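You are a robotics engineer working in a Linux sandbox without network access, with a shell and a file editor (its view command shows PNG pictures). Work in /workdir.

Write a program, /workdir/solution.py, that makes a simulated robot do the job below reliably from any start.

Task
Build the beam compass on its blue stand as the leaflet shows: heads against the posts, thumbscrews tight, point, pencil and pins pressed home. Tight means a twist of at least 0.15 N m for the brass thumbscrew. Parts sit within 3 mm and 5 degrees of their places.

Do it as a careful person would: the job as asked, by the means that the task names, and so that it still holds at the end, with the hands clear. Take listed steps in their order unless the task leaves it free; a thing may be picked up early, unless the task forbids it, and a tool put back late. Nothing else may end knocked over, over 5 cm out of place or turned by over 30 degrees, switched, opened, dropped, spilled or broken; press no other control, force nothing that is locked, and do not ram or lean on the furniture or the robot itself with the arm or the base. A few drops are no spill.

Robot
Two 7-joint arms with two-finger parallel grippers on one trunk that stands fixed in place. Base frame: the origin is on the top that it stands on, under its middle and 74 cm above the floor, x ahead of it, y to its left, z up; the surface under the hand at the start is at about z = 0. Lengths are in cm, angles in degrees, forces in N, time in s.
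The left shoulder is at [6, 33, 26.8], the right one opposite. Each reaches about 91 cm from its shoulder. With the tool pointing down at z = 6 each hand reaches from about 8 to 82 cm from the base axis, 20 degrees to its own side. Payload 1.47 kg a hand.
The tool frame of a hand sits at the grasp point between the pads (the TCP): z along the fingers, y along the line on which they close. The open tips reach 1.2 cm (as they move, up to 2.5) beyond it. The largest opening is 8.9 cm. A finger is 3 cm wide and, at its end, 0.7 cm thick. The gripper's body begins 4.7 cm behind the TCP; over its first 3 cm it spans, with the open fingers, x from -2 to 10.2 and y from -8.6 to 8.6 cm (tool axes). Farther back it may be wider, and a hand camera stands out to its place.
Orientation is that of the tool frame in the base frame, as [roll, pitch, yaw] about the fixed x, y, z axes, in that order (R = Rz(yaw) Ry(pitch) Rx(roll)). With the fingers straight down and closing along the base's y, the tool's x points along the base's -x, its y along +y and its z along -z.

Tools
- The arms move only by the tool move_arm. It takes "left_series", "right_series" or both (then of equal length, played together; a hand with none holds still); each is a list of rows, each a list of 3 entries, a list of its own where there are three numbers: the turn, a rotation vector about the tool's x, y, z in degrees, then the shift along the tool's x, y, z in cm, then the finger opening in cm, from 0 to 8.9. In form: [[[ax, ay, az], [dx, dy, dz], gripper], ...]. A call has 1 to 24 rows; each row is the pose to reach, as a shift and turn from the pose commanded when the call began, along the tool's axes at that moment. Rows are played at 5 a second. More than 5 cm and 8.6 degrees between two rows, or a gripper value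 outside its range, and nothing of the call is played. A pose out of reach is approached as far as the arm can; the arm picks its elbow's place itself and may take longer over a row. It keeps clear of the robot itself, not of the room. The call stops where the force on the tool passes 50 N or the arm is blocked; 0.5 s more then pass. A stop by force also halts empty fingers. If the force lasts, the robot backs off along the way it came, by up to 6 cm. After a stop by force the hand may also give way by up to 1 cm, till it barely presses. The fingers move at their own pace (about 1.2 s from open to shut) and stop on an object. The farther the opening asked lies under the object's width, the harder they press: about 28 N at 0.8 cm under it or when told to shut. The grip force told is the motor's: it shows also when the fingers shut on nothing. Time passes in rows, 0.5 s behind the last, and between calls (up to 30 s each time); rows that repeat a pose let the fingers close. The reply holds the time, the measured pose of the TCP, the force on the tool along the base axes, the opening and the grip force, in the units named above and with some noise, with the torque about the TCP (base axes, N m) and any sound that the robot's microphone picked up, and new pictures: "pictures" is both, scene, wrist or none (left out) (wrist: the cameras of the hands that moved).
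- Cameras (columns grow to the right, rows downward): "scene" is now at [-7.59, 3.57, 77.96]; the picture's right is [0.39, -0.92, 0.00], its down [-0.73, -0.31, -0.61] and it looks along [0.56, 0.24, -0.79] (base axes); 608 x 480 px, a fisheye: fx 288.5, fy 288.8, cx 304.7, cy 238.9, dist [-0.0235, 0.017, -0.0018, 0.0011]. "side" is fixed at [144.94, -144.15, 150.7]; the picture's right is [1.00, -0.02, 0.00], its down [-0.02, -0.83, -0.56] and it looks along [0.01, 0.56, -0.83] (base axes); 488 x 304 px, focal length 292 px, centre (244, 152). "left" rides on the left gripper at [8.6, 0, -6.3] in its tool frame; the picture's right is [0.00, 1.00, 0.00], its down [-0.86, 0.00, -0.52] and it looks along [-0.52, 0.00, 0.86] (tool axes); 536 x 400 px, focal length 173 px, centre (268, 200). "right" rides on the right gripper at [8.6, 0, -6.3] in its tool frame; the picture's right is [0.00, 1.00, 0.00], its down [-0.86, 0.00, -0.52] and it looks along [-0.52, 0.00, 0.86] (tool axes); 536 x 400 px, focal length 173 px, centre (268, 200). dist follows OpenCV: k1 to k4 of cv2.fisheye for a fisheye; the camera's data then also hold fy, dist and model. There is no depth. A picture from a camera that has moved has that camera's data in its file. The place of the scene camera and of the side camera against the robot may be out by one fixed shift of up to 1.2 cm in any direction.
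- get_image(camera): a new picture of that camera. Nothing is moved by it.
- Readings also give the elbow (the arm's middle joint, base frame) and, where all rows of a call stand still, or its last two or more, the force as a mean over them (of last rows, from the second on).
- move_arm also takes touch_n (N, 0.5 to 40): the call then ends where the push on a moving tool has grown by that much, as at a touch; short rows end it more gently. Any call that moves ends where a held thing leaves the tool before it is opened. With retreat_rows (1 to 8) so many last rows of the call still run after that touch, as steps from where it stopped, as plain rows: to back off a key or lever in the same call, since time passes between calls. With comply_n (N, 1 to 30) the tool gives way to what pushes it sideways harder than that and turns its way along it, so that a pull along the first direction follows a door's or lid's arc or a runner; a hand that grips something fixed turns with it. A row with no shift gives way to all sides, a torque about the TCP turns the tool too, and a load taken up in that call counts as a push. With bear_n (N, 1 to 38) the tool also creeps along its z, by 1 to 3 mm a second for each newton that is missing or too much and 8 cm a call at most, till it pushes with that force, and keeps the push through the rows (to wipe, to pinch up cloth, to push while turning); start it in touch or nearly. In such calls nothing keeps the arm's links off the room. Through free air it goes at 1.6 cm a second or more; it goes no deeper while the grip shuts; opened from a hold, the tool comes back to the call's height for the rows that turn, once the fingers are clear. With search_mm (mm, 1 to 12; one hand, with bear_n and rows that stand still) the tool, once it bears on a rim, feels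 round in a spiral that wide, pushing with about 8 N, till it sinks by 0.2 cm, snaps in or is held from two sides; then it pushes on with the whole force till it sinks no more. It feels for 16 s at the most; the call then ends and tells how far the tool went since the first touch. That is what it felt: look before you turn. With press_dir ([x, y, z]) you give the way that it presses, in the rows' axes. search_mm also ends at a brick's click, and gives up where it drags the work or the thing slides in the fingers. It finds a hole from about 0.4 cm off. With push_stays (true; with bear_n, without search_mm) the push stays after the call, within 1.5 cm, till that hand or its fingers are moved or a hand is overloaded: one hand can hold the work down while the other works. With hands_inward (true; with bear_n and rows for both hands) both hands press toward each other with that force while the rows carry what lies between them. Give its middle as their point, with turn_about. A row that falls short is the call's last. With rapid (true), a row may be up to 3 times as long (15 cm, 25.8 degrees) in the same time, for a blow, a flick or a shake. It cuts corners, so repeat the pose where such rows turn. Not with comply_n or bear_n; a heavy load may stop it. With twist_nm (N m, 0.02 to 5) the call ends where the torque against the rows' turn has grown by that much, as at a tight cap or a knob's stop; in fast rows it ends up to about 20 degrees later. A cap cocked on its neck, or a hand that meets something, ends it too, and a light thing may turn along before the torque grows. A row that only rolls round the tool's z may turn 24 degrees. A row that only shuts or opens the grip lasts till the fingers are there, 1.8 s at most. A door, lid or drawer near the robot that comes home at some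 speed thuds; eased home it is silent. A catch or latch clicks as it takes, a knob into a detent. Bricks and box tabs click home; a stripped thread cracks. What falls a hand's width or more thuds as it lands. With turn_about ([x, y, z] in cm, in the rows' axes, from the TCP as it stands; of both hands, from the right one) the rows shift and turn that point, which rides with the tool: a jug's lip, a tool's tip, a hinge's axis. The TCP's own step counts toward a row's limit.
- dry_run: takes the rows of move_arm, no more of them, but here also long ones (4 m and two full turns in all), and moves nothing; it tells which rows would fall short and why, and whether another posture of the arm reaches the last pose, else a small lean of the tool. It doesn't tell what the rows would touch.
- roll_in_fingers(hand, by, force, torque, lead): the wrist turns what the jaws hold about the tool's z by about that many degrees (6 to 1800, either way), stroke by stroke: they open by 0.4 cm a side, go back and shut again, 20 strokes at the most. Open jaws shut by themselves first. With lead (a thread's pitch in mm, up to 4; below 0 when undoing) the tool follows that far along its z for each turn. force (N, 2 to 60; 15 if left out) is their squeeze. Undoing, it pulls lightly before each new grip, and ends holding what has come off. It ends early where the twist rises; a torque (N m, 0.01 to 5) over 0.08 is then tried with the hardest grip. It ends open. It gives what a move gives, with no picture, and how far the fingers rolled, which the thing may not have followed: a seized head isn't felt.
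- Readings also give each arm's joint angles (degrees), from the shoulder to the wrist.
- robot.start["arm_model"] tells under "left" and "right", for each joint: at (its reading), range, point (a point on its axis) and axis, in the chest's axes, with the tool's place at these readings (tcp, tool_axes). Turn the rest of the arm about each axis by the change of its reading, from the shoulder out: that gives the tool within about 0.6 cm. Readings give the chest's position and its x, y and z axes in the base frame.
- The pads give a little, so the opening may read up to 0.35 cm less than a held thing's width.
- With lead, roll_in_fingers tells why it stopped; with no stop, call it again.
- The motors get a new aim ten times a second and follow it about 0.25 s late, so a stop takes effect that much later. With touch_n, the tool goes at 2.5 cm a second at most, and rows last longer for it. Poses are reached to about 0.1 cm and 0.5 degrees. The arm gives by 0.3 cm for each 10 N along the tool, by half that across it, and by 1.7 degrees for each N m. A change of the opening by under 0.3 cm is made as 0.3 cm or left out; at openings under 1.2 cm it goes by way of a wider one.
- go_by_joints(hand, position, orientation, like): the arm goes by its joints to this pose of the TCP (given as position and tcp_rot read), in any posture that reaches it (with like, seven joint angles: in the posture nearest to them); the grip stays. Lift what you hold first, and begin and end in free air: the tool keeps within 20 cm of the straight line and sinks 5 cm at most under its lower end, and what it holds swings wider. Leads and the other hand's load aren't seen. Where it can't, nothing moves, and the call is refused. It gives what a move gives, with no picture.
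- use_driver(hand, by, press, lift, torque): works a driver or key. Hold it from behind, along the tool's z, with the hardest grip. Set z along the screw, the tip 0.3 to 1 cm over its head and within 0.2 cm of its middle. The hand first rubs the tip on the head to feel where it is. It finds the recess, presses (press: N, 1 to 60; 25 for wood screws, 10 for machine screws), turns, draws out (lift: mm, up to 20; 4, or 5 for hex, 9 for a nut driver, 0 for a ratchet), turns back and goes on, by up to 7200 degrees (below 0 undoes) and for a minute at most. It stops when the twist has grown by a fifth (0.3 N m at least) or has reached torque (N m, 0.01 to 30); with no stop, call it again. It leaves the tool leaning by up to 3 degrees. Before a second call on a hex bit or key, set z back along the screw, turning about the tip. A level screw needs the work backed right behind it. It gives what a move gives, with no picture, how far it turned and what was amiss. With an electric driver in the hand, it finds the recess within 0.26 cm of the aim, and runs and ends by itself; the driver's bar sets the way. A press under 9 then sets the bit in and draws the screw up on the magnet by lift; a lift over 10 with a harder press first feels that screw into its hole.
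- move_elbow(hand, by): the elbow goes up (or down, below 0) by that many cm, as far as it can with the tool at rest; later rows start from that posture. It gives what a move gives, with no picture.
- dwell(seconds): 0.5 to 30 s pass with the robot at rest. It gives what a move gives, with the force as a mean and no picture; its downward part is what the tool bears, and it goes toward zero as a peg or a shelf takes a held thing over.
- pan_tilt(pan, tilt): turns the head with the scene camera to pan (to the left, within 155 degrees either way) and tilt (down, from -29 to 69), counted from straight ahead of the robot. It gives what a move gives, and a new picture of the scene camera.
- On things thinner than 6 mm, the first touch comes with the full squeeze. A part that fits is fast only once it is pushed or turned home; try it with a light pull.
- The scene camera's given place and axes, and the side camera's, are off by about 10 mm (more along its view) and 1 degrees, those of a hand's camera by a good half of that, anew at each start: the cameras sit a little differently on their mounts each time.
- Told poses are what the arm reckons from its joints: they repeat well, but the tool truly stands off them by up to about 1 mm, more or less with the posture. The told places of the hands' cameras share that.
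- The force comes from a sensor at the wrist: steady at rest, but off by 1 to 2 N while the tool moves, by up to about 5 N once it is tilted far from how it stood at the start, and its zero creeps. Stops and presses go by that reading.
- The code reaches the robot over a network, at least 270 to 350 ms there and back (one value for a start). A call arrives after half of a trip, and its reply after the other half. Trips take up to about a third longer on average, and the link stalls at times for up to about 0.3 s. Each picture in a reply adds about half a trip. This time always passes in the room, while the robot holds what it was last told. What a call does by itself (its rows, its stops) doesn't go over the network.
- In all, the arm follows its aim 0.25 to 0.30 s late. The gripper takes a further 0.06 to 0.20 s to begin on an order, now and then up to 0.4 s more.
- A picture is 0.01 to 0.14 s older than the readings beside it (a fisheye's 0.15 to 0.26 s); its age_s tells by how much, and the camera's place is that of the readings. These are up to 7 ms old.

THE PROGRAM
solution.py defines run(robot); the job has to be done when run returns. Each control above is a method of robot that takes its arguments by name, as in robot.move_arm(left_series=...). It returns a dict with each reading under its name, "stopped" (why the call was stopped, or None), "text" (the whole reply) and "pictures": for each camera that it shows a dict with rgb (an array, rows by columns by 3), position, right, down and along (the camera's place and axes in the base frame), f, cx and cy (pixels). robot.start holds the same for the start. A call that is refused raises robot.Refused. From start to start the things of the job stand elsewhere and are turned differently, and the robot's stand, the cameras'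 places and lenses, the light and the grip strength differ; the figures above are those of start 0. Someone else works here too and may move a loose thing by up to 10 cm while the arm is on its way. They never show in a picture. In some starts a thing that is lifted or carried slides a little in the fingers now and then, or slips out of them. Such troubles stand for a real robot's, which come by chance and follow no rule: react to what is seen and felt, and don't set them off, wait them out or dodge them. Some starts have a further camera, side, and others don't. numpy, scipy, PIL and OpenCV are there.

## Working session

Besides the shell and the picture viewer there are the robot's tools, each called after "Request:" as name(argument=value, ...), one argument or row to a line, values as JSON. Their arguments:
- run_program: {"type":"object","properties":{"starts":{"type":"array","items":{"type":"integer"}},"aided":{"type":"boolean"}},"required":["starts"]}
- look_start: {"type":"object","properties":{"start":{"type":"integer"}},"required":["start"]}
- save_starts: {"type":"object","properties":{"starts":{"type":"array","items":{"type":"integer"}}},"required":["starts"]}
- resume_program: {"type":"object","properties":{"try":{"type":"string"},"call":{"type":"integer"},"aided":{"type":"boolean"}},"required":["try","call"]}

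Start 0 reads:
time: 0.0
left_position: [49.53, 44.55, 29.17]
left_tcp_rot: [180.0, 0.0, -180.0]
left_contact_force: [0.0, 0.0, 0.0]
left_moment: [0.0, 0.0, 0.0]
left_width: 8.89
left_gripper_force: 0.1
left_joint angles: [63.0, 55.7, -111.9, 108.1, 50.4, 96.7, 125.6]
left_elbow: [20.79, 14.59, 44.9]
right_position: [43.43, -32.99, 29.28]
right_tcp_rot: [-180.0, 0.1, -180.0]
right_contact_force: [0.0, 0.0, 0.0]
right_moment: [0.0, 0.0, 0.0]
right_width: 8.89
right_gripper_force: 0.0
right_joint angles: [56.8, -31.4, -45.4, 125.5, -22.3, 78.5, -159.4]
right_elbow: [2.48, -45.2, 53.7]
chest position: [-0.02, -0.01, 26.8]
chest axes: [[1.0, 0.0, 0.0], [0.0, 1.0, 0.0], [0.0, 0.0, 1.0]]
head pan, tilt: [23.0, 52.3]
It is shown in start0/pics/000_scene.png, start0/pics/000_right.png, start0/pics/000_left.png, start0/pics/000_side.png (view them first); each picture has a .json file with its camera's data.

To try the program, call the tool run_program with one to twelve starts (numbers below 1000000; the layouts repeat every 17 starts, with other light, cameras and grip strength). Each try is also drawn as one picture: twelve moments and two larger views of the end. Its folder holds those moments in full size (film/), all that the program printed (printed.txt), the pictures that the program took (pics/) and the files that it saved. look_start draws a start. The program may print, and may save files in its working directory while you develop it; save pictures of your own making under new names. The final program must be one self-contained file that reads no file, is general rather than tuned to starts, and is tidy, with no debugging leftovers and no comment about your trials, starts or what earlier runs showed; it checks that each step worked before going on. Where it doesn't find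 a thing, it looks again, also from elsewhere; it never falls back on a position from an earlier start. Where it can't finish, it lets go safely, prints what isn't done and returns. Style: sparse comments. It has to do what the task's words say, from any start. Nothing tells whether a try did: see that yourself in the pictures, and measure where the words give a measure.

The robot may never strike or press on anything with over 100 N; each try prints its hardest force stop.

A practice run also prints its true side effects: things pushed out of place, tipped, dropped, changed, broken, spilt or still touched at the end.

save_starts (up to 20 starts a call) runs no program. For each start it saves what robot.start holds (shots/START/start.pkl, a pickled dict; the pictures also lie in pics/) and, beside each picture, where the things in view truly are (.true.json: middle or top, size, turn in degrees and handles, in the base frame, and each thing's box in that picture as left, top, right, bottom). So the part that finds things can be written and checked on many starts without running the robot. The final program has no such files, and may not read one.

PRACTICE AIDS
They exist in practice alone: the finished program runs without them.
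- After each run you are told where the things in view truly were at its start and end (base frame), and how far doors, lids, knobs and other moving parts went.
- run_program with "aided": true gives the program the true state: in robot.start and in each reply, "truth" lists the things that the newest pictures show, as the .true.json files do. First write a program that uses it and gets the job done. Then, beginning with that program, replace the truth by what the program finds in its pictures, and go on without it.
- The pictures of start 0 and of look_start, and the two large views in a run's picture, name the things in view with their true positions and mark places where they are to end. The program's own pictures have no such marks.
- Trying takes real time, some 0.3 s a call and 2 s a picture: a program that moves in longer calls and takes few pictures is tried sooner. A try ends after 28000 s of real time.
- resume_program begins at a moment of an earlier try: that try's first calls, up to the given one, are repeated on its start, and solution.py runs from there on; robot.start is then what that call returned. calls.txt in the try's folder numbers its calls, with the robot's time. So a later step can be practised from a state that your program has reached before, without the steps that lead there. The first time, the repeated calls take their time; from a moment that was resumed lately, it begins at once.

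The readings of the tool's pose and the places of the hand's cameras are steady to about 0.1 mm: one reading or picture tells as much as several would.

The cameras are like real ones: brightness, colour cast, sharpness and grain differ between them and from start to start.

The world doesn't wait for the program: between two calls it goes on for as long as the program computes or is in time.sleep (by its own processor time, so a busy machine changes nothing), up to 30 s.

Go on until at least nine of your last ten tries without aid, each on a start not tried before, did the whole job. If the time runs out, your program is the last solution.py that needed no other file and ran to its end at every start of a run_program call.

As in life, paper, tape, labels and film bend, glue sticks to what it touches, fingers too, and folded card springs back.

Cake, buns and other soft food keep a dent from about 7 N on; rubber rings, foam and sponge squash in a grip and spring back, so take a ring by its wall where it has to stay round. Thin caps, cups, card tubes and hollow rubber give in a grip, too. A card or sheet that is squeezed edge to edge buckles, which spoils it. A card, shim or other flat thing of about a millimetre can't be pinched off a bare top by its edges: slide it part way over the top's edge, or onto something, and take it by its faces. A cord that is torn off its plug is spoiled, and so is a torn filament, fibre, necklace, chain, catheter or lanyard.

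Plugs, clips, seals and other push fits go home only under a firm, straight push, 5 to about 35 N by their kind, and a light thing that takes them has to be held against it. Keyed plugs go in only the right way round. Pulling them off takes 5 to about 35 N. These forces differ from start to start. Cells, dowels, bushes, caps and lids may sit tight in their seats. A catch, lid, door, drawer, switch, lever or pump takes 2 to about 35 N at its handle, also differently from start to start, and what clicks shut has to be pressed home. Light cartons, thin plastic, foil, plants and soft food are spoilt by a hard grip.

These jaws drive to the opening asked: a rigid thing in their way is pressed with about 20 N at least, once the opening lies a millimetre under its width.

```bash
cd /workdir; ls -laR . | head -50; cat start0/pics/*.json; nproc; free -g; python3 -V
```

```text
.:
total 16
drwxr-xr-x  4 agent agent 4096 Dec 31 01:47 .
drwxr-xr-x 22 root  root  4096 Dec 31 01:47 ..
drwxr-xr-x  2 agent agent 4096 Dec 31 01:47 pics
drwxr-xr-x  3 agent agent 4096 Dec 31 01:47 start0

./pics:
total 8
drwxr-xr-x 2 agent agent 4096 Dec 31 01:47 .
drwxr-xr-x 4 agent agent 4096 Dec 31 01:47 ..

./start0:
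total 12
drwxr-xr-x 3 agent agent 4096 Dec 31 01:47 .
drwxr-xr-x 4 agent agent 4096 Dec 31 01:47 ..
drwxr-xr-x 2 agent agent 4096 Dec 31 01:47 pics

./start0/pics:
total 1152
drwxr-xr-x 2 agent agent   4096 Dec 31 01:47 .
drwxr-xr-x 3 agent agent   4096 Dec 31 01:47 ..
-rw-r--r-- 1 agent agent    189 Jan  1  1970 000_left.json
-rw-r--r-- 1 agent agent 249834 Jan  1  1970 000_left.png
-rw-r--r-- 1 agent agent    193 Jan  1  1970 000_right.json
-rw-r--r-- 1 agent agent 306192 Jan  1  1970 000_right.png
-rw-r--r-- 1 agent agent    269 Jan  1  1970 000_scene.json
-rw-r--r-- 1 agent agent 366074 Jan  1  1970 000_scene.png
-rw-r--r-- 1 agent agent    196 Jan  1  1970 000_side.json
-rw-r--r-- 1 agent agent 226274 Jan  1  1970 000_side.png
{"position": [40.87, 44.48, 35.5], "right": [0.0003, 1.0, -0.0007], "down": [0.8553, 0.0, 0.5181], "along": [0.5181, -0.0008, -0.8553], "f": 173.2, "cx": 268.0, "cy": 200.0, "age_s": 0.042}{"position": [34.85, -32.87, 35.64], "right": [0.0008, 1.0, -0.0006], "down": [0.8547, -0.0004, 0.519], "along": [0.519, -0.0009, -0.8547], "f": 173.2, "cx": 268.0, "cy": 200.0, "age_s": 0.034}{"position": [-7.59, 3.57, 77.96], "right": [0.3906, -0.9206, 0.0], "down": [-0.7285, -0.3091, -0.6113], "along": [0.5627, 0.2388, -0.7914], "f": 288.5, "cx": 304.7, "cy": 238.9, "fy": 288.8, "dist": [-0.0235, 0.017, -0.0018, 0.0011], "model": "fisheye", "age_s": 0.23}{"position": [144.94, -144.15, 150.7], "right": [0.9998, -0.0211, 0.0], "down": [-0.0175, -0.8283, -0.56], "along": [0.0118, 0.5599, -0.8285], "f": 292.1, "cx": 244.0, "cy": 152.0, "age_s": 0.022}2
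               total        used        free      shared  buff/cache   available
Mem:               3           0           3           0           0           3
Swap:              0           0           0
Python 3.13.15
```

View /workdir/start0/pics/000_scene.png

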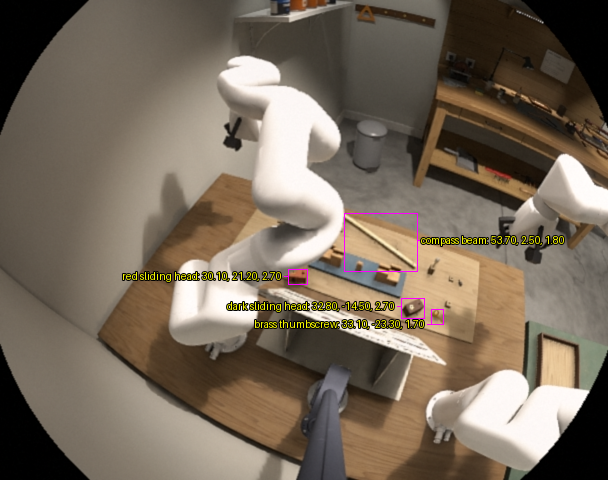

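View /workdir/start0/pics/000_right.png

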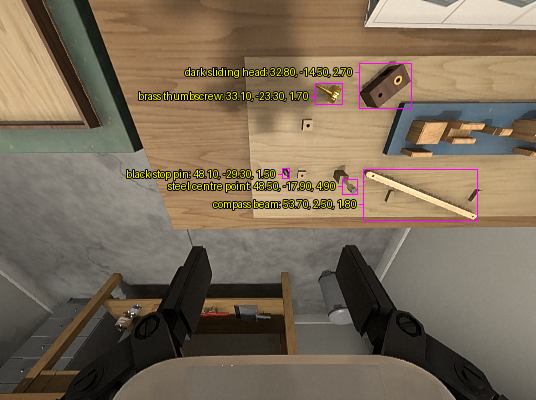

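View /workdir/start0/pics/000_left.png

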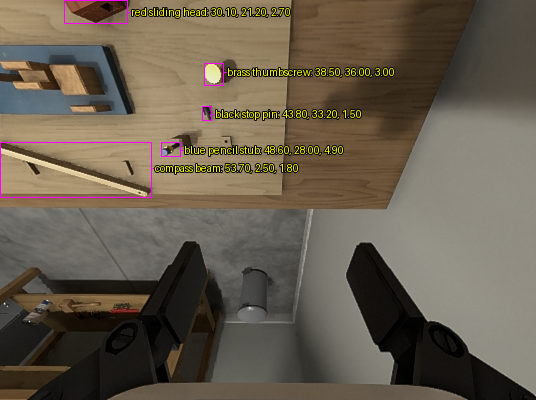

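View /workdir/start0/pics/000_side.png

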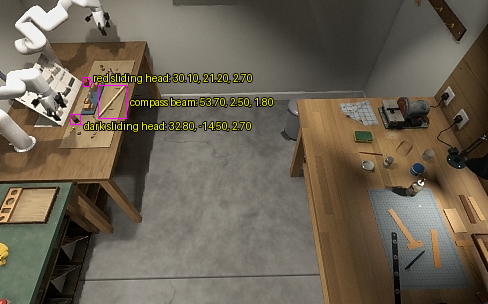

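Request:
save_starts(
  starts=[0,1,2,3,4,5,6,7,8,9,10,11,12,13,14,15,16],
)

```text
shots/0: start.pkl, pics/000_scene.true.json, pics/000_right.true.json, pics/000_left.true.json, pics/000_side.true.json
shots/1: start.pkl, pics/000_scene.true.json, pics/000_right.true.json, pics/000_left.true.json, pics/000_side.true.json
shots/2: start.pkl, pics/000_scene.true.json, pics/000_right.true.json, pics/000_left.true.json, pics/000_side.true.json
shots/3: start.pkl, pics/000_scene.true.json, pics/000_right.true.json, pics/000_left.true.json, pics/000_side.true.json
shots/4: start.pkl, pics/000_scene.true.json, pics/000_right.true.json, pics/000_left.true.json, pics/000_side.true.json
shots/5: start.pkl, pics/000_scene.true.json, pics/000_right.true.json, pics/000_left.true.json, pics/000_side.true.json
shots/6: start.pkl, pics/000_scene.true.json, pics/000_right.true.json, pics/000_left.true.json, pics/000_side.true.json
shots/7: start.pkl, pics/000_scene.true.json, pics/000_right.true.json, pics/000_left.true.json, pics/000_side.true.json
shots/8: start.pkl, pics/000_scene.true.json, pics/000_right.true.json, pics/000_left.true.json, pics/000_side.true.json
shots/9: start.pkl, pics/000_scene.true.json, pics/000_right.true.json, pics/000_left.true.json, pics/000_side.true.json
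shots/10: start.pkl, pics/000_scene.true.json, pics/000_right.true.json, pics/000_left.true.json, pics/000_side.true.json
shots/11: start.pkl, pics/000_scene.true.json, pics/000_right.true.json, pics/000_left.true.json, pics/000_side.true.json
shots/12: start.pkl, pics/000_scene.true.json, pics/000_right.true.json, pics/000_left.true.json, pics/000_side.true.json
shots/13: start.pkl, pics/000_scene.true.json, pics/000_right.true.json, pics/000_left.true.json, pics/000_side.true.json
shots/14: start.pkl, pics/000_scene.true.json, pics/000_right.true.json, pics/000_left.true.json, pics/000_side.true.json
shots/15: start.pkl, pics/000_scene.true.json, pics/000_right.true.json, pics/000_left.true.json, pics/000_side.true.json
shots/16: start.pkl, pics/000_scene.true.json, pics/000_right.true.json, pics/000_left.true.json, pics/000_side.true.json
```

Request:
look_start(
  start=1,
)

```text
time: 0.0
left_position: [39.28, 36.18, 29.67]
left_tcp_rot: [180.0, 0.0, -180.0]
left_contact_force: [0.0, 0.0, 0.0]
left_moment: [0.0, 0.0, 0.0]
left_width: 8.87
left_gripper_force: 0.1
left_joint angles: [67.0, -52.7, -48.6, 129.3, -36.6, 91.4, -148.4]
left_elbow: [1.3, 54.09, 47.31]
right_position: [43.37, -33.03, 29.61]
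right_tcp_rot: [180.0, -0.1, -180.0]
right_contact_force: [0.0, 0.0, 0.0]
right_moment: [0.0, 0.0, 0.0]
right_width: 8.87
right_gripper_force: 0.1
right_joint angles: [77.1, -46.4, -55.1, 123.3, -36.4, 88.1, -146.1]
right_elbow: [5.91, -52.6, 49.21]
chest position: [0.0, 0.02, 26.8]
chest axes: [[1.0, 0.0, 0.0], [0.0, 1.0, 0.0], [0.0, 0.0, 1.0]]
head pan, tilt: [32.3, 68.8]
pictures: runs/002_start1/pics/000_scene.png, runs/002_start1/pics/000_right.png, runs/002_start1/pics/000_left.png, runs/002_start1/pics/000_side.png
```

```bash
cd /workdir; for f in shots/0/pics/*.true.json; do echo $f; cat $f; echo; done; python3 -c "
import pickle
s=pickle.load(open('shots/0/start.pkl','rb'))
for k,v in s.items():
    if k=='pictures':
        for c,p in v.items(): print(c,{a:(b if a!='rgb' else b.shape) for a,b in p.items()})
    else: print(k,repr(v))
"; pip list 2>/dev/null
```

```text
shots/0/pics/000_left.true.json
{"time_s": 0.0, "things": [{"name": "compass beam", "centre": [53.7, 2.5, 1.8], "size": [32.4, 1.2, 1.8], "yaw": 69.0, "tilt": 0, "foot_top_z": [0.9, 2.7], "box": [0, 142, 151, 197]}, {"name": "dark sliding head", "centre": [32.8, -14.5, 2.7], "size": [3.0, 5.3, 3.6], "yaw": 43.0, "tilt": 0, "foot_top_z": [0.9, 4.5]}, {"name": "red sliding head", "centre": [30.1, 21.2, 2.7], "size": [3.0, 5.3, 3.6], "yaw": 16.0, "tilt": 0, "foot_top_z": [0.9, 4.5], "box": [64, 0, 127, 23]}, {"name": "brass thumbscrew", "centre": [33.1, -23.3, 1.7], "size": [2.4, 2.4, 4.2], "yaw": -160.0, "tilt": 74, "foot_top_z": [-0.3, 3.7]}, {"name": "steel centre point", "centre": [48.5, -17.9, 4.9], "size": [1.2, 1.2, 8.0], "yaw": 90.0, "tilt": 1, "foot_top_z": [0.9, 8.9]}, {"name": "black stop pin", "centre": [48.1, -29.3, 1.5], "size": [1.2, 1.2, 2.2], "yaw": 120.0, "tilt": 90, "foot_top_z":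 [0.7, 2.2]}, {"name": "brass thumbscrew", "centre": [38.5, 36.0, 3.0], "size": [2.4, 2.4, 4.2], "yaw": 90.0, "tilt": 0, "foot_top_z": [0.9, 5.1], "box": [204, 63, 223, 85]}, {"name": "blue pencil stub", "centre": [48.6, 28.0, 4.9], "size": [1.2, 1.2, 8.0], "yaw": 90.0, "tilt": 1, "foot_top_z": [0.9, 8.9], "box": [161, 142, 180, 156]}, {"name": "black stop pin", "centre": [43.8, 33.2, 1.5], "size": [1.2, 1.2, 2.2], "yaw": 105.0, "tilt": 90, "foot_top_z": [0.7, 2.2], "box": [202, 106, 211, 120]}]}
shots/0/pics/000_right.true.json
{"time_s": 0.0, "things": [{"name": "compass beam", "centre": [53.7, 2.5, 1.8], "size": [32.4, 1.2, 1.8], "yaw": 69.0, "tilt": 0, "foot_top_z": [0.9, 2.7], "box": [363, 169, 477, 220]}, {"name": "dark sliding head", "centre": [32.8, -14.5, 2.7], "size": [3.0, 5.3, 3.6], "yaw": 43.0, "tilt": 0, "foot_top_z": [0.9, 4.5], "box": [359, 63, 411, 108]}, {"name": "red sliding head", "centre": [30.1, 21.2, 2.7], "size": [3.0, 5.3, 3.6], "yaw": 16.0, "tilt": 0, "foot_top_z": [0.9, 4.5]}, {"name": "brass thumbscrew", "centre": [33.1, -23.3, 1.7], "size": [2.4, 2.4, 4.2], "yaw": -160.0, "tilt": 74, "foot_top_z": [-0.3, 3.7], "box": [315, 83, 342, 104]}, {"name": "steel centre point", "centre": [48.5, -17.9, 4.9], "size": [1.2, 1.2, 8.0], "yaw": 90.0, "tilt": 1, "foot_top_z": [0.9, 8.9], "box": [342, 179, 357, 194]}, {"name": "black stop pin", "centre": [48.1, -29.3, 1.5], "size": [1.2, 1.2, 2.2], "yaw": 120.0, "tilt": 90, "foot_top_z": [0.7, 2.2], "box": [282, 168, 289, 178]}, {"name": "brass thumbscrew", "centre": [38.5, 36.0, 3.0], "size": [2.4, 2.4, 4.2], "yaw": 90.0, "tilt": 0, "foot_top_z": [0.9, 5.1]}, {"name": "blue pencil stub", "centre": [48.6, 28.0, 4.9], "size": [1.2, 1.2, 8.0], "yaw": 90.0, "tilt": 1, "foot_top_z": [0.9, 8.9]}, {"name": "black stop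 pin", "centre": [43.8, 33.2, 1.5], "size": [1.2, 1.2, 2.2], "yaw": 105.0, "tilt": 90, "foot_top_z": [0.7, 2.2]}]}
shots/0/pics/000_scene.true.json
{"time_s": 0.0, "things": [{"name": "compass beam", "centre": [53.7, 2.5, 1.8], "size": [32.4, 1.2, 1.8], "yaw": 69.0, "tilt": 0, "foot_top_z": [0.9, 2.7], "box": [344, 213, 417, 271]}, {"name": "dark sliding head", "centre": [32.8, -14.5, 2.7], "size": [3.0, 5.3, 3.6], "yaw": 43.0, "tilt": 0, "foot_top_z": [0.9, 4.5], "box": [401, 298, 424, 318]}, {"name": "red sliding head", "centre": [30.1, 21.2, 2.7], "size": [3.0, 5.3, 3.6], "yaw": 16.0, "tilt": 0, "foot_top_z": [0.9, 4.5], "box": [288, 269, 307, 284]}, {"name": "brass thumbscrew", "centre": [33.1, -23.3, 1.7], "size": [2.4, 2.4, 4.2], "yaw": -160.0, "tilt": 74, "foot_top_z": [-0.3, 3.7], "box": [431, 309, 443, 324]}, {"name": "steel centre point", "centre": [48.5, -17.9, 4.9], "size": [1.2, 1.2, 8.0], "yaw": 90.0, "tilt": 1, "foot_top_z": [0.9, 8.9]}, {"name": "black stop pin", "centre": [48.1, -29.3, 1.5], "size": [1.2, 1.2, 2.2], "yaw": 120.0, "tilt": 90, "foot_top_z": [0.7, 2.2]}, {"name": "brass thumbscrew", "centre": [38.5, 36.0, 3.0], "size": [2.4, 2.4, 4.2], "yaw": 90.0, "tilt": 0, "foot_top_z": [0.9, 5.1]}, {"name": "blue pencil stub", "centre": [48.6, 28.0, 4.9], "size": [1.2, 1.2, 8.0], "yaw": 90.0, "tilt": 1, "foot_top_z": [0.9, 8.9]}, {"name": "black stop pin", "centre": [43.8, 33.2, 1.5], "size": [1.2, 1.2, 2.2], "yaw": 105.0, "tilt": 90, "foot_top_z": [0.7, 2.2]}]}
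shots/0/pics/000_side.true.json
{"time_s": 0.0, "things": [{"name": "compass beam", "centre": [53.7, 2.5, 1.8], "size": [32.4, 1.2, 1.8], "yaw": 69.0, "tilt": 0, "foot_top_z": [0.9, 2.7], "box": [98, 85, 126, 118]}, {"name": "dark sliding head", "centre": [32.8, -14.5, 2.7], "size": [3.0, 5.3, 3.6], "yaw": 43.0, "tilt": 0, "foot_top_z": [0.9, 4.5], "box": [70, 114, 80, 124]}, {"name": "red sliding head", "centre": [30.1, 21.2, 2.7], "size": [3.0, 5.3, 3.6], "yaw": 16.0, "tilt": 0, "foot_top_z": [0.9, 4.5], "box": [83, 77, 89, 86]}, {"name": "brass thumbscrew", "centre": [33.1, -23.3, 1.7], "size": [2.4, 2.4, 4.2], "yaw": -160.0, "tilt": 74, "foot_top_z": [-0.3, 3.7]}, {"name": "steel centre point", "centre": [48.5, -17.9, 4.9], "size": [1.2, 1.2, 8.0], "yaw": 90.0, "tilt": 1, "foot_top_z": [0.9, 8.9]}, {"name": "black stop pin", "centre": [48.1, -29.3, 1.5], "size": [1.2, 1.2, 2.2], "yaw": 120.0, "tilt": 90, "foot_top_z": [0.7, 2.2]}, {"name": "brass thumbscrew", "centre": [38.5, 36.0, 3.0], "size": [2.4, 2.4, 4.2], "yaw": 90.0, "tilt": 0, "foot_top_z": [0.9, 5.1]}, {"name": "blue pencil stub", "centre": [48.6, 28.0, 4.9], "size": [1.2, 1.2, 8.0], "yaw": 90.0, "tilt": 1, "foot_top_z": [0.9, 8.9]}, {"name": "black stop pin", "centre": [43.8, 33.2, 1.5], "size": [1.2, 1.2, 2.2], "yaw": 105.0, "tilt": 90, "foot_top_z": [0.7, 2.2]}]}
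stopped None
text 'time: 0.0\nleft_position: [49.53, 44.55, 29.17]\nleft_tcp_rot: [180.0, 0.0, -180.0]\nleft_contact_force: [0.0, 0.0, 0.0]\nleft_moment: [0.0, 0.0, 0.0]\nleft_width: 8.89\nleft_gripper_force: 0.1\nleft_joint angles: [63.0, 55.7, -111.9, 108.1, 50.4, 96.7, 125.6]\nleft_elbow: [20.79, 14.59, 44.9]\nright_position: [43.43, -32.99, 29.28]\nright_tcp_rot: [-180.0, 0.1, -180.0]\nright_contact_force: [0.0, 0.0, 0.0]\nright_moment: [0.0, 0.0, 0.0]\nright_width: 8.89\nright_gripper_force: 0.0\nright_joint angles: [56.8, -31.4, -45.4, 125.5, -22.3, 78.5, -159.4]\nright_elbow: [2.48, -45.2, 53.7]\nchest position: [-0.02, -0.01, 26.8]\nchest axes: [[1.0, 0.0, 0.0], [0.0, 1.0, 0.0], [0.0, 0.0, 1.0]]\nhead pan, tilt: [23.0, 52.3]'
time 0.0
left_position [49.53, 44.55, 29.17]
left_tcp_rot [180.0, 0.0, -180.0]
left_contact_force [0.0, 0.0, 0.0]
left_moment [0.0, 0.0, 0.0]
left_width 8.89
left_gripper_force 0.1
left_joint angles [63.0, 55.7, -111.9, 108.1, 50.4, 96.7, 125.6]
left_elbow [20.79, 14.59, 44.9]
right_position [43.43, -32.99, 29.28]
right_tcp_rot [-180.0, 0.1, -180.0]
right_contact_force [0.0, 0.0, 0.0]
right_moment [0.0, 0.0, 0.0]
right_width 8.89
right_gripper_force 0.0
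right_joint angles [56.8, -31.4, -45.4, 125.5, -22.3, 78.5, -159.4]
right_elbow [2.48, -45.2, 53.7]
chest position [-0.02, -0.01, 26.8]
chest axes [[1.0, 0.0, 0.0], [0.0, 1.0, 0.0], [0.0, 0.0, 1.0]]
head pan, tilt [23.0, 52.3]
scene {'position': array([-7.59,  3.57, 77.96]), 'right': array([ 0.3906, -0.9206,  0.    ]), 'down': array([-0.7285, -0.3091, -0.6113]), 'along': array([ 0.5627,  0.2388, -0.7914]), 'f': 288.5, 'cx': 304.7, 'cy': 238.9, 'fy': 288.8, 'dist': array([-0.0235,  0.017 , -0.0018,  0.0011]), 'model': 'fisheye', 'age_s': 0.23, 'rgb': (480, 608, 3)}
right {'position': array([ 34.85, -32.87,  35.64]), 'right': array([ 8.e-04,  1.e+00, -6.e-04]), 'down': array([ 8.547e-01, -4.000e-04,  5.190e-01]), 'along': array([ 0.519 , -0.0009, -0.8547]), 'f': 173.2, 'cx': 268.0, 'cy': 200.0, 'age_s': 0.034, 'rgb': (400, 536, 3)}
left {'position': array([40.87, 44.48, 35.5 ]), 'right': array([ 3.e-04,  1.e+00, -7.e-04]), 'down': array([0.8553, 0.    , 0.5181]), 'along': array([ 5.181e-01, -8.000e-04, -8.553e-01]), 'f': 173.2, 'cx': 268.0, 'cy': 200.0, 'age_s': 0.042, 'rgb': (400, 536, 3)}
side {'position': array([ 144.94, -144.15,  150.7 ]), 'right': array([ 0.9998, -0.0211,  0.    ]), 'down': array([-0.0175, -0.8283, -0.56  ]), 'along': array([ 0.0118,  0.5599, -0.8285]), 'f': 292.1, 'cx': 244.0, 'cy': 152.0, 'age_s': 0.022, 'rgb': (304, 488, 3)}
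arm_model {'left': {'at': [63.01, 55.67, -111.92, 108.14, 50.45, 96.72, 125.58], 'range': [[-175.0, 175.0], [-116.0, 118.0], [-175.0, 175.0], [-3.0, 181.0], [-175.0, 175.0], [-95.0, 178.0], [-175.0, 175.0]], 'point': [[6.0, 33.0, 0.0], [6.0, 33.0, 0.0], [16.98, 11.44, 16.53], [20.82, 14.64, 18.15], [45.14, 38.34, 27.06], [45.14, 38.34, 27.06], [49.57, 44.53, 17.37]], 'axis': [[0.0, 0.0, -1.0], [0.8911, 0.4538, 0.0], [-0.3748, 0.7358, -0.564], [-0.5701, 0.2969, 0.7661], [-0.5781, -0.8075, -0.1173], [-0.8131, 0.5821, 0.0006], [0.0002, -0.0006, 1.0]], 'slides': [False, False, False, False, False, False, False], 'tcp': [49.56, 44.54, 2.39], 'tool_axes': [[-1.0, 0.0004, 0.0002], [0.0004, 1.0, 0.0006], [-0.0002, 0.0006, -1.0]]}, 'right': {'at': [56.83, -31.41, -45.44, 125.53, -22.26, 78.5, -159.4], 'range': [[-175.0, 175.0], [-116.0, 118.0], [-175.0, 175.0], [-3.0, 181.0], [-175.0, 175.0], [-95.0, 178.0], [-175.0, 175.0]], 'point': [[6.0, -33.0, 0.0], [6.0, -33.0, 0.0], [-2.36, -45.78, 25.01], [2.49, -45.2, 26.93], [36.29, -35.66, 27.17], [36.29, -35.66, 27.17], [43.42, -32.99, 17.47]], 'axis': [[0.0, 0.0, 1.0], [-0.837, 0.5472, 0.0], [-0.2852, -0.4363, 0.8534], [-0.2545, 0.8929, 0.3714], [0.9177, 0.3441, -0.1983], [-0.3511, 0.9363, 0.0001], [0.001, 0.0005, -1.0]], 'slides': [False, False, False, False, False, False, False], 'tcp': [43.43, -32.98, 2.49], 'tool_axes': [[-1.0, 0.0007, -0.001], [0.0007, 1.0, 0.0005], [0.001, 0.0005, -1.0]]}}
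```

View /workdir/runs/002_start1/pics/000_scene.png

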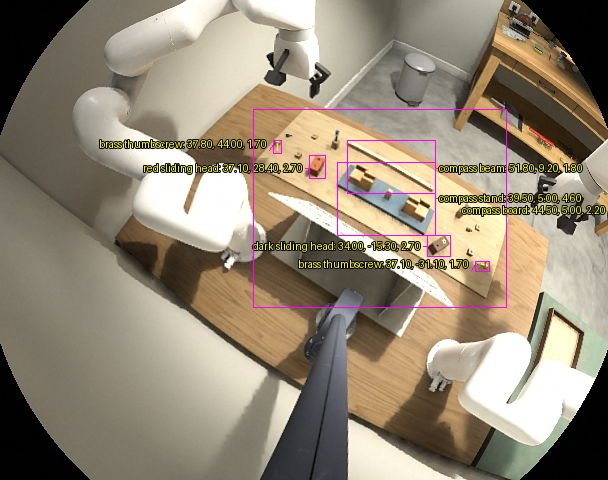

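View /workdir/runs/002_start1/pics/000_right.png

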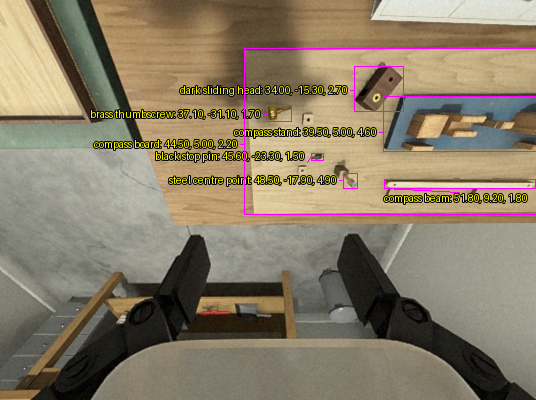

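View /workdir/runs/002_start1/pics/000_left.png

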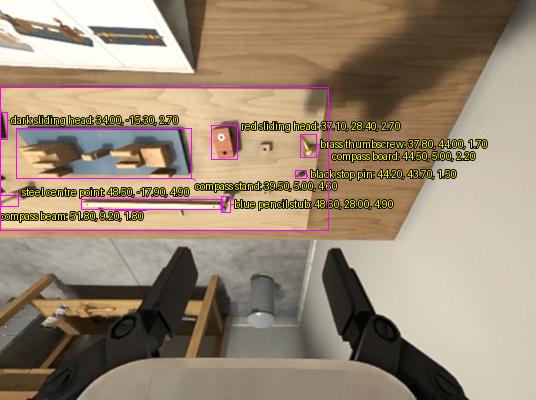

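```bash
cd /workdir; cat > tab.py <<'E'
import json,glob,pickle
for s in range(17):
    seen={}
    for f in sorted(glob.glob(f'shots/{s}/pics/*.true.json')):
        for t in json.load(open(f))['things']:
            seen[(t['name'],tuple(t['centre']))]=t
    st=pickle.load(open(f'shots/{s}/start.pkl','rb'))
    print('==',s,st['left_position'],st['right_position'],list(st['pictures']),st['pictures']['left']['f'],st['pictures']['left']['rgb'].shape, st['chest position'])
    for k,t in sorted(seen.items()):
        print('  ',t['name'],t['centre'],t['size'],t['yaw'],t['tilt'],{a:b for a,b in t.items() if a not in('name','centre','size','yaw','tilt','box','foot_top_z')})
E
python3 tab.py; python3 -c "import cv2,scipy,numpy;print(cv2.__version__,scipy.__version__,numpy.__version__)"; python3 -c "import matplotlib"; python3 -c "import mujoco"; which gcc g++
```

```text
== 0 [49.53, 44.55, 29.17] [43.43, -32.99, 29.28] ['scene', 'right', 'left', 'side'] 173.2 (400, 536, 3) [-0.02, -0.01, 26.8]
   black stop pin [43.8, 33.2, 1.5] [1.2, 1.2, 2.2] 105.0 90 {}
   black stop pin [48.1, -29.3, 1.5] [1.2, 1.2, 2.2] 120.0 90 {}
   blue pencil stub [48.6, 28.0, 4.9] [1.2, 1.2, 8.0] 90.0 1 {}
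   brass thumbscrew [33.1, -23.3, 1.7] [2.4, 2.4, 4.2] -160.0 74 {}
   brass thumbscrew [38.5, 36.0, 3.0] [2.4, 2.4, 4.2] 90.0 0 {}
   compass beam [53.7, 2.5, 1.8] [32.4, 1.2, 1.8] 69.0 0 {}
   dark sliding head [32.8, -14.5, 2.7] [3.0, 5.3, 3.6] 43.0 0 {}
   red sliding head [30.1, 21.2, 2.7] [3.0, 5.3, 3.6] 16.0 0 {}
   steel centre point [48.5, -17.9, 4.9] [1.2, 1.2, 8.0] 90.0 1 {}
== 1 [39.28, 36.18, 29.67] [43.37, -33.03, 29.61] ['scene', 'right', 'left', 'side'] 173.2 (400, 536, 3) [0.0, 0.02, 26.8]
   black stop pin [44.2, 43.7, 1.5] [1.2, 1.2, 2.2] -150.0 90 {}
   black stop pin [45.6, -23.3, 1.5] [1.2, 1.2, 2.2] -165.0 90 {}
   blue pencil stub [48.6, 28.0, 4.9] [1.2, 1.2, 8.0] 90.0 1 {}
   brass thumbscrew [37.1, -31.1, 1.7] [2.4, 2.4, 4.2] 146.0 74 {}
   brass thumbscrew [37.8, 44.0, 1.7] [2.4, 2.4, 4.2] 168.0 74 {}
   compass beam [51.8, 9.2, 1.8] [32.4, 1.2, 1.8] -91.0 0 {}
   compass board [44.5, 5.0, 2.2] [84.0, 32.0, 4.3] 90.0 0 {}
   compass stand [39.5, 5.0, 4.6] [30.0, 9.0, 7.3] 90.0 0 {}
   dark sliding head [34.0, -15.3, 2.7] [3.0, 5.3, 3.6] -121.0 0 {}
   red sliding head [37.1, 28.4, 2.7] [3.0, 5.3, 3.6] 96.0 0 {}
   steel centre point [48.5, -17.9, 4.9] [1.2, 1.2, 8.0] 90.0 1 {}
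== 2 [44.55, 48.68, 30.44] [39.04, 2.75, 36.72] ['scene', 'right', 'left', 'side'] 173.2 (400, 536, 3) [0.01, 0.0, 26.82]
   black stop pin [41.4, -32.3, 1.5] [1.2, 1.2, 2.2] -144.0 90 {}
   black stop pin [47.6, 42.3, 1.5] [1.2, 1.2, 2.2] -176.0 90 {}
   blue pencil stub [48.6, 28.0, 4.9] [1.2, 1.2, 8.0] 90.0 1 {}
   brass thumbscrew [33.7, -33.5, 1.7] [2.4, 2.4, 4.2] 166.0 74 {}
   brass thumbscrew [37.3, 41.5, 1.7] [2.4, 2.4, 4.2] 75.0 74 {}
   compass beam [54.0, 5.0, 2.7] [32.4, 1.2, 1.8] 90.0 0 {}
   compass board [44.5, 5.0, 2.2] [84.0, 32.0, 4.3] 90.0 0 {}
   compass leaflet [17.0, -1.1, 13.3] [42.0, 19.3, 26.5] 91.0 0 {}
   compass stand [39.5, 5.0, 4.6] [30.0, 9.0, 7.3] 90.0 0 {}
   dark sliding head [31.6, -18.9, 2.7] [3.0, 5.3, 3.6] 110.0 0 {}
   red sliding head [31.0, 30.6, 2.7] [3.0, 5.3, 3.6] 92.0 0 {}
   steel centre point [48.5, -18.0, 4.9] [1.2, 1.2, 8.0] 90.0 1 {}
== 3 [38.02, 26.32, 28.71] [50.32, -9.68, 26.1] ['scene', 'right', 'left', 'side'] 173.2 (400, 536, 3) [-0.0, -0.01, 26.79]
   black stop pin [42.6, -37.2, 1.5] [1.2, 1.2, 2.2] 170.0 90 {}
   black stop pin [48.5, 34.7, 1.5] [1.2, 1.2, 2.2] 127.0 90 {}
   blue pencil stub [48.6, 23.0, 4.9] [1.2, 1.2, 8.0] 90.0 1 {}
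   brass thumbscrew [37.4, -37.7, 1.7] [2.4, 2.4, 4.2] -13.0 74 {}
   brass thumbscrew [37.8, 35.2, 1.7] [2.4, 2.4, 4.2] 116.0 74 {}
   compass beam [52.3, 2.1, 2.4] [32.4, 1.2, 1.8] -105.0 2 {}
   compass board [44.5, 0.0, 2.2] [84.0, 32.0, 4.3] 90.0 0 {}
   compass leaflet [16.4, -1.1, 13.3] [42.0, 19.3, 26.5] 91.0 0 {}
   compass stand [39.5, 0.0, 4.6] [30.0, 9.0, 7.3] 90.0 0 {}
   dark sliding head [33.3, -29.4, 2.7] [3.0, 5.3, 3.6] -159.0 0 {}
   red sliding head [31.1, 26.9, 2.7] [3.0, 5.3, 3.6] -14.0 0 {}
   steel centre point [48.5, -23.0, 4.9] [1.2, 1.2, 8.0] 90.0 1 {}
== 4 [39.89, 31.74, 26.92] [45.99, -5.16, 26.37] ['scene', 'right', 'left', 'side'] 173.2 (400, 536, 3) [-0.01, 0.01, 26.8]
   black stop pin [44.4, 42.6, 1.5] [1.2, 1.2, 2.2] -120.0 90 {}
   black stop pin [44.8, -34.5, 1.5] [1.2, 1.2, 2.2] -98.0 90 {}
   blue pencil stub [48.6, 28.0, 4.9] [1.2, 1.2, 8.0] 90.0 1 {}
   brass thumbscrew [35.4, -30.5, 1.7] [2.4, 2.4, 4.2] -57.0 74 {}
   brass thumbscrew [36.0, 37.3, 1.7] [2.4, 2.4, 4.2] -164.0 74 {}
   compass beam [51.9, 0.2, 2.3] [32.4, 1.2, 1.8] 82.0 2 {}
   compass board [44.5, 5.0, 2.2] [84.0, 32.0, 4.3] 90.0 0 {}
   compass leaflet [16.6, 0.3, 13.3] [42.0, 19.3, 26.5] 90.0 0 {}
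   compass stand [39.5, 5.0, 4.6] [30.0, 9.0, 7.3] 90.0 0 {}
   dark sliding head [39.4, -16.2, 2.7] [3.0, 5.3, 3.6] -160.0 0 {}
   red sliding head [32.4, 28.2, 2.7] [3.0, 5.3, 3.6] -159.0 0 {}
   steel centre point [48.5, -18.0, 4.9] [1.2, 1.2, 8.0] 90.0 1 {}
== 5 [39.43, 30.07, 33.09] [46.24, 0.31, 36.18] ['scene', 'right', 'left', 'side'] 173.2 (400, 536, 3) [-0.0, 0.02, 26.81]
   black stop pin [42.9, -27.1, 1.5] [1.2, 1.2, 2.2] 123.0 90 {}
   black stop pin [44.9, 39.9, 1.5] [1.2, 1.2, 2.2] -111.0 90 {}
   blue pencil stub [48.6, 28.0, 4.9] [1.2, 1.2, 8.0] 90.0 1 {}
   brass thumbscrew [37.9, -22.7, 1.7] [2.4, 2.4, 4.2] -36.0 74 {}
   brass thumbscrew [38.5, 36.0, 3.0] [2.4, 2.4, 4.2] 90.0 0 {}
   compass beam [54.0, 5.0, 2.7] [32.4, 1.2, 1.8] 90.0 0 {}
   compass board [44.5, 5.0, 2.2] [84.0, 32.0, 4.3] 90.0 0 {}
   compass leaflet [16.7, 0.4, 13.3] [42.0, 19.3, 26.5] 89.0 0 {}
   compass stand [39.5, 5.0, 4.6] [30.0, 9.0, 7.3] 90.0 0 {}
   dark sliding head [32.1, -17.0, 2.7] [3.0, 5.3, 3.6] 9.0 0 {}
   red sliding head [36.1, 25.8, 2.7] [3.0, 5.3, 3.6] 19.0 0 {}
   steel centre point [48.5, -18.0, 4.9] [1.2, 1.2, 8.0] 90.0 1 {}
== 6 [34.43, 30.92, 36.8] [66.52, -33.02, 21.61] ['scene', 'right', 'left', 'side'] 173.2 (400, 536, 3) [0.0, 0.02, 26.79]
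   black stop pin [47.4, 37.5, 1.5] [1.2, 1.2, 2.2] 129.0 90 {}
   blue pencil stub [48.6, 23.0, 4.9] [1.2, 1.2, 8.0] 90.0 1 {}
   brass thumbscrew [37.4, 37.4, 1.7] [2.4, 2.4, 4.2] 175.0 74 {}
   brass thumbscrew [37.8, -33.1, 1.7] [2.4, 2.4, 4.2] 176.0 74 {}
   compass beam [54.2, -2.0, 2.7] [32.4, 1.2, 1.8] -82.0 0 {}
   compass board [44.5, 0.0, 2.2] [84.0, 32.0, 4.3] 90.0 0 {}
   compass leaflet [16.5, 2.8, 13.3] [42.0, 19.3, 26.5] 91.0 0 {}
   dark sliding head [33.8, -24.9, 2.7] [3.0, 5.3, 3.6] -59.0 0 {}
   red sliding head [39.5, 20.3, 2.7] [3.0, 5.3, 3.6] -163.0 0 {}
   steel centre point [48.5, -22.9, 4.9] [1.2, 1.2, 8.0] 90.0 1 {}
== 7 [39.0, 24.83, 34.2] [38.09, -9.06, 28.65] ['scene', 'right', 'left', 'side'] 173.2 (400, 536, 3) [-0.02, -0.01, 26.79]
   black stop pin [41.8, -29.2, 1.5] [1.2, 1.2, 2.2] 123.0 90 {}
   black stop pin [47.2, 29.7, 1.5] [1.2, 1.2, 2.2] -94.0 90 {}
   blue pencil stub [48.6, 23.0, 4.9] [1.2, 1.2, 8.0] 90.0 1 {}
   brass thumbscrew [37.2, 28.5, 1.7] [2.4, 2.4, 4.2] 130.0 74 {}
   brass thumbscrew [39.3, -38.0, 1.7] [2.4, 2.4, 4.2] -145.0 74 {}
   compass beam [51.7, 0.4, 2.4] [32.4, 1.2, 1.8] 69.0 2 {}
   compass board [44.5, 0.0, 2.2] [84.0, 32.0, 4.3] 90.0 0 {}
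   compass leaflet [16.2, 1.0, 13.3] [42.0, 19.3, 26.5] 88.0 0 {}
   compass stand [39.5, 0.0, 4.6] [30.0, 9.0, 7.3] 90.0 0 {}
   dark sliding head [28.7, -25.3, 2.7] [3.0, 5.3, 3.6] 112.0 0 {}
   red sliding head [37.5, 20.1, 2.7] [3.0, 5.3, 3.6] -81.0 0 {}
   steel centre point [48.5, -23.0, 4.9] [1.2, 1.2, 8.0] 90.0 1 {}
== 8 [35.6, 29.58, 33.58] [45.95, -5.71, 34.81] ['scene', 'right', 'left', 'side'] 173.2 (400, 536, 3) [-0.01, -0.0, 26.79]
   black stop pin [43.2, -39.4, 1.5] [1.2, 1.2, 2.2] -96.0 90 {}
   black stop pin [46.3, 38.3, 1.5] [1.2, 1.2, 2.2] 132.0 90 {}
   blue pencil stub [48.6, 23.0, 4.9] [1.2, 1.2, 8.0] 90.0 1 {}
   brass thumbscrew [40.0, 39.5, 1.7] [2.4, 2.4, 4.2] -140.0 74 {}
   brass thumbscrew [41.2, -32.1, 1.7] [2.4, 2.4, 4.2] 18.0 74 {}
   compass beam [54.0, 0.0, 2.7] [32.4, 1.2, 1.8] 90.0 0 {}
   compass board [44.5, 0.0, 2.2] [84.0, 32.0, 4.3] 90.0 0 {}
   compass leaflet [16.1, -2.3, 13.3] [42.0, 19.3, 26.5] 91.0 0 {}
   compass stand [39.5, 0.0, 4.6] [30.0, 9.0, 7.3] 90.0 0 {}
   dark sliding head [33.0, -25.2, 2.7] [3.0, 5.3, 3.6] -93.0 0 {}
   red sliding head [38.0, 22.1, 2.7] [3.0, 5.3, 3.6] -148.0 0 {}
   steel centre point [48.5, -23.0, 4.9] [1.2, 1.2, 8.0] 90.0 1 {}
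== 9 [48.63, 34.34, 26.28] [43.37, -33.01, 26.29] ['scene', 'right', 'left', 'side'] 173.2 (400, 536, 3) [-0.01, -0.01, 26.8]
   black stop pin [47.1, -34.2, 1.5] [1.2, 1.2, 2.2] -103.0 90 {}
   black stop pin [47.4, 39.8, 1.5] [1.2, 1.2, 2.2] 111.0 90 {}
   blue pencil stub [48.6, 28.0, 4.9] [1.2, 1.2, 8.0] 90.0 1 {}
   brass thumbscrew [38.4, -30.2, 1.7] [2.4, 2.4, 4.2] -3.0 74 {}
   brass thumbscrew [44.9, 35.0, 1.7] [2.4, 2.4, 4.2] 60.0 74 {}
   compass beam [53.4, 1.4, 2.5] [32.4, 1.2, 1.8] 101.0 2 {}
   compass board [44.5, 5.0, 2.2] [84.0, 32.0, 4.3] 90.0 0 {}
   compass stand [39.5, 5.0, 4.6] [30.0, 9.0, 7.3] 90.0 0 {}
   dark sliding head [40.1, -20.0, 2.7] [3.0, 5.3, 3.6] -66.0 0 {}
   red sliding head [45.0, 24.5, 2.7] [3.0, 5.3, 3.6] 180.0 0 {}
   steel centre point [48.5, -17.9, 4.9] [1.2, 1.2, 8.0] 90.0 1 {}
== 10 [34.49, 34.86, 34.94] [66.54, -32.98, 21.54] ['scene', 'right', 'left', 'side'] 173.2 (400, 536, 3) [0.0, 0.0, 26.79]
   black stop pin [47.7, 40.7, 1.5] [1.2, 1.2, 2.2] 165.0 90 {}
   blue pencil stub [48.6, 28.0, 4.9] [1.2, 1.2, 8.0] 90.0 1 {}
   brass thumbscrew [34.7, -35.2, 1.7] [2.4, 2.4, 4.2] -126.0 74 {}
   brass thumbscrew [44.5, 45.9, 1.7] [2.4, 2.4, 4.2] 136.0 74 {}
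   compass beam [54.0, 5.0, 2.7] [32.4, 1.2, 1.8] 90.0 0 {}
   compass leaflet [16.8, 2.8, 13.3] [42.0, 19.3, 26.5] 91.0 0 {}
   compass stand [39.5, 5.0, 4.6] [30.0, 9.0, 7.3] 90.0 0 {}
   dark sliding head [37.8, -18.7, 2.7] [3.0, 5.3, 3.6] -174.0 0 {}
   red sliding head [38.5, 26.7, 2.7] [3.0, 5.3, 3.6] 58.0 0 {}
   steel centre point [48.5, -17.9, 4.9] [1.2, 1.2, 8.0] 90.0 1 {}
== 11 [43.62, 30.84, 28.94] [44.55, -12.56, 28.58] ['scene', 'right', 'left', 'side'] 173.2 (400, 536, 3) [0.01, 0.0, 26.8]
   black stop pin [45.2, 29.1, 1.5] [1.2, 1.2, 2.2] -139.0 90 {}
   black stop pin [46.6, -41.5, 1.5] [1.2, 1.2, 2.2] 176.0 90 {}
   blue pencil stub [48.6, 18.0, 4.9] [1.2, 1.2, 8.0] 90.0 1 {}
   brass thumbscrew [35.8, -32.7, 1.7] [2.4, 2.4, 4.2] 146.0 74 {}
   brass thumbscrew [42.5, 37.0, 1.3] [2.4, 2.4, 4.2] 81.0 58 {}
   compass beam [54.0, -5.0, 2.7] [32.4, 1.2, 1.8] 90.0 0 {}
   compass board [44.5, -5.0, 2.2] [84.0, 32.0, 4.3] 90.0 0 {}
   compass leaflet [16.5, -5.3, 13.3] [42.0, 19.3, 26.5] 92.0 0 {}
   compass stand [39.5, -5.0, 4.6] [30.0, 9.0, 7.3] 90.0 0 {}
   dark sliding head [31.6, -27.5, 2.7] [3.0, 5.3, 3.6] -79.0 0 {}
   red sliding head [43.6, 19.3, 2.7] [3.0, 5.3, 3.6] 24.0 0 {}
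   steel centre point [48.5, -28.0, 4.9] [1.2, 1.2, 8.0] 90.0 1 {}
== 12 [38.35, 25.93, 34.62] [37.9, -9.86, 30.28] ['scene', 'right', 'left', 'side'] 173.2 (400, 536, 3) [0.0, 0.02, 26.8]
   black stop pin [44.3, -45.7, 1.5] [1.2, 1.2, 2.2] 141.0 90 {}
   black stop pin [44.3, 29.6, 1.5] [1.2, 1.2, 2.2] 124.0 90 {}
   blue pencil stub [48.6, 18.0, 4.9] [1.2, 1.2, 8.0] 90.0 1 {}
   brass thumbscrew [39.9, 33.0, 1.7] [2.4, 2.4, 4.2] 51.0 74 {}
   brass thumbscrew [40.6, -44.4, 1.7] [2.4, 2.4, 4.2] -67.0 74 {}
   compass beam [51.1, -9.5, 2.3] [32.4, 1.2, 1.8] -102.0 2 {}
   compass board [44.5, -5.0, 2.2] [84.0, 32.0, 4.3] 90.0 0 {}
   compass leaflet [16.2, 2.0, 13.3] [42.0, 19.3, 26.5] 88.0 0 {}
   compass stand [39.5, -5.0, 4.6] [30.0, 9.0, 7.3] 90.0 0 {}
   dark sliding head [41.5, -25.6, 2.7] [3.0, 5.3, 3.6] -72.0 0 {}
   red sliding head [31.2, 18.5, 2.7] [3.0, 5.3, 3.6] 179.0 0 {}
   steel centre point [48.5, -28.0, 4.9] [1.2, 1.2, 8.0] 90.0 1 {}
== 13 [41.93, 19.54, 29.05] [43.26, -16.54, 28.62] ['scene', 'right', 'left', 'side'] 173.2 (400, 536, 3) [-0.01, 0.01, 26.81]
   black stop pin [42.2, -36.5, 1.5] [1.2, 1.2, 2.2] 105.0 90 {}
   black stop pin [45.9, 28.4, 1.5] [1.2, 1.2, 2.2] -140.0 90 {}
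   blue pencil stub [48.6, 18.0, 4.9] [1.2, 1.2, 8.0] 90.0 1 {}
   brass thumbscrew [33.5, -45.5, 1.7] [2.4, 2.4, 4.2] -99.0 74 {}
   brass thumbscrew [41.7, 25.9, 1.7] [2.4, 2.4, 4.2] 61.0 74 {}
   compass beam [53.4, -8.3, 2.4] [32.4, 1.2, 1.8] -81.0 2 {}
   compass board [44.5, -5.0, 2.2] [84.0, 32.0, 4.3] 90.0 0 {}
   compass leaflet [17.1, -2.9, 13.3] [42.0, 19.3, 26.5] 89.0 0 {}
   compass stand [39.5, -5.0, 4.6] [30.0, 9.0, 7.3] 90.0 0 {}
   dark sliding head [33.8, -29.7, 2.7] [3.0, 5.3, 3.6] 3.0 0 {}
   red sliding head [37.6, 16.6, 2.7] [3.0, 5.3, 3.6] -125.0 0 {}
   steel centre point [48.5, -28.0, 4.9] [1.2, 1.2, 8.0] 90.0 1 {}
== 14 [39.85, 35.46, 30.25] [43.34, -32.98, 30.24] ['scene', 'right', 'left', 'side'] 173.2 (400, 536, 3) [-0.0, 0.01, 26.81]
   black stop pin [42.5, -30.1, 1.5] [1.2, 1.2, 2.2] 95.0 90 {}
   black stop pin [46.8, 38.1, 1.5] [1.2, 1.2, 2.2] 89.0 90 {}
   blue pencil stub [48.6, 28.0, 4.9] [1.2, 1.2, 8.0] 90.0 1 {}
   brass thumbscrew [38.4, -22.3, 1.7] [2.4, 2.4, 4.2] 42.0 74 {}
   brass thumbscrew [39.8, 38.1, 1.7] [2.4, 2.4, 4.2] 5.0 74 {}
   compass beam [55.5, 6.4, 1.8] [32.4, 1.2, 1.8] 69.0 0 {}
   compass board [44.5, 5.0, 2.2] [84.0, 32.0, 4.3] 90.0 0 {}
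   compass stand [39.5, 5.0, 4.6] [30.0, 9.0, 7.3] 90.0 0 {}
   dark sliding head [30.9, -15.1, 2.7] [3.0, 5.3, 3.6] 23.0 0 {}
   red sliding head [29.5, 32.0, 2.7] [3.0, 5.3, 3.6] -133.0 0 {}
   steel centre point [48.5, -17.9, 4.9] [1.2, 1.2, 8.0] 90.0 1 {}
== 15 [33.57, 31.88, 36.22] [66.54, -33.02, 21.66] ['scene', 'right', 'left', 'side'] 173.2 (400, 536, 3) [-0.0, -0.0, 26.81]
   black stop pin [45.0, -31.1, 1.5] [1.2, 1.2, 2.2] 150.0 90 {}
   black stop pin [45.3, 38.4, 1.5] [1.2, 1.2, 2.2] -129.0 90 {}
   blue pencil stub [48.6, 28.0, 4.9] [1.2, 1.2, 8.0] 90.0 1 {}
   brass thumbscrew [37.5, -31.1, 1.7] [2.4, 2.4, 4.2] -118.0 74 {}
   brass thumbscrew [39.1, 40.7, 1.7] [2.4, 2.4, 4.2] 132.0 74 {}
   compass beam [54.1, 9.2, 2.7] [32.4, 1.2, 1.8] 91.0 0 {}
   compass leaflet [16.7, 3.3, 13.3] [42.0, 19.3, 26.5] 92.0 0 {}
   compass stand [39.5, 5.0, 4.6] [30.0, 9.0, 7.3] 90.0 0 {}
   dark sliding head [42.3, -17.4, 2.7] [3.0, 5.3, 3.6] -27.0 0 {}
   red sliding head [36.3, 29.8, 2.7] [3.0, 5.3, 3.6] -68.0 0 {}
   steel centre point [48.5, -17.9, 4.9] [1.2, 1.2, 8.0] 90.0 1 {}
== 16 [38.92, 25.06, 31.57] [37.85, -10.02, 33.9] ['scene', 'right', 'left', 'side'] 173.2 (400, 536, 3) [0.0, -0.01, 26.81]
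   black stop pin [43.8, 28.5, 1.5] [1.2, 1.2, 2.2] -159.0 90 {}
   black stop pin [47.0, -41.2, 1.5] [1.2, 1.2, 2.2] 136.0 90 {}
   blue pencil stub [48.6, 18.0, 4.9] [1.2, 1.2, 8.0] 90.0 1 {}
   brass thumbscrew [34.3, -43.4, 1.7] [2.4, 2.4, 4.2] -126.0 74 {}
   brass thumbscrew [35.3, 32.5, 1.7] [2.4, 2.4, 4.2] 161.0 74 {}
   compass beam [52.4, -1.2, 2.5] [32.4, 1.2, 1.8] -110.0 2 {}
   compass board [44.5, -5.0, 2.2] [84.0, 32.0, 4.3] 90.0 0 {}
   compass leaflet [16.8, -1.6, 13.3] [42.0, 19.3, 26.5] 91.0 0 {}
   compass stand [39.5, -5.0, 4.6] [30.0, 9.0, 7.3] 90.0 0 {}
   dark sliding head [32.2, -33.2, 2.7] [3.0, 5.3, 3.6] 102.0 0 {}
   red sliding head [34.9, 13.4, 2.7] [3.0, 5.3, 3.6] 81.0 0 {}
   steel centre point [48.5, -28.0, 4.9] [1.2, 1.2, 8.0] 90.0 1 {}
4.12.0 1.16.1 2.3.5Traceback (most recent call last):
  File "<string>", line 1, in <module>
    import matplotlib
ModuleNotFoundError: No module named 'matplotlib'
which: no gcc in (/usr/local/sbin:/usr/local/bin:/usr/sbin:/usr/bin:/sbin:/bin)
which: no g++ in (/usr/local/sbin:/usr/local/bin:/usr/sbin:/usr/bin:/sbin:/bin)
```

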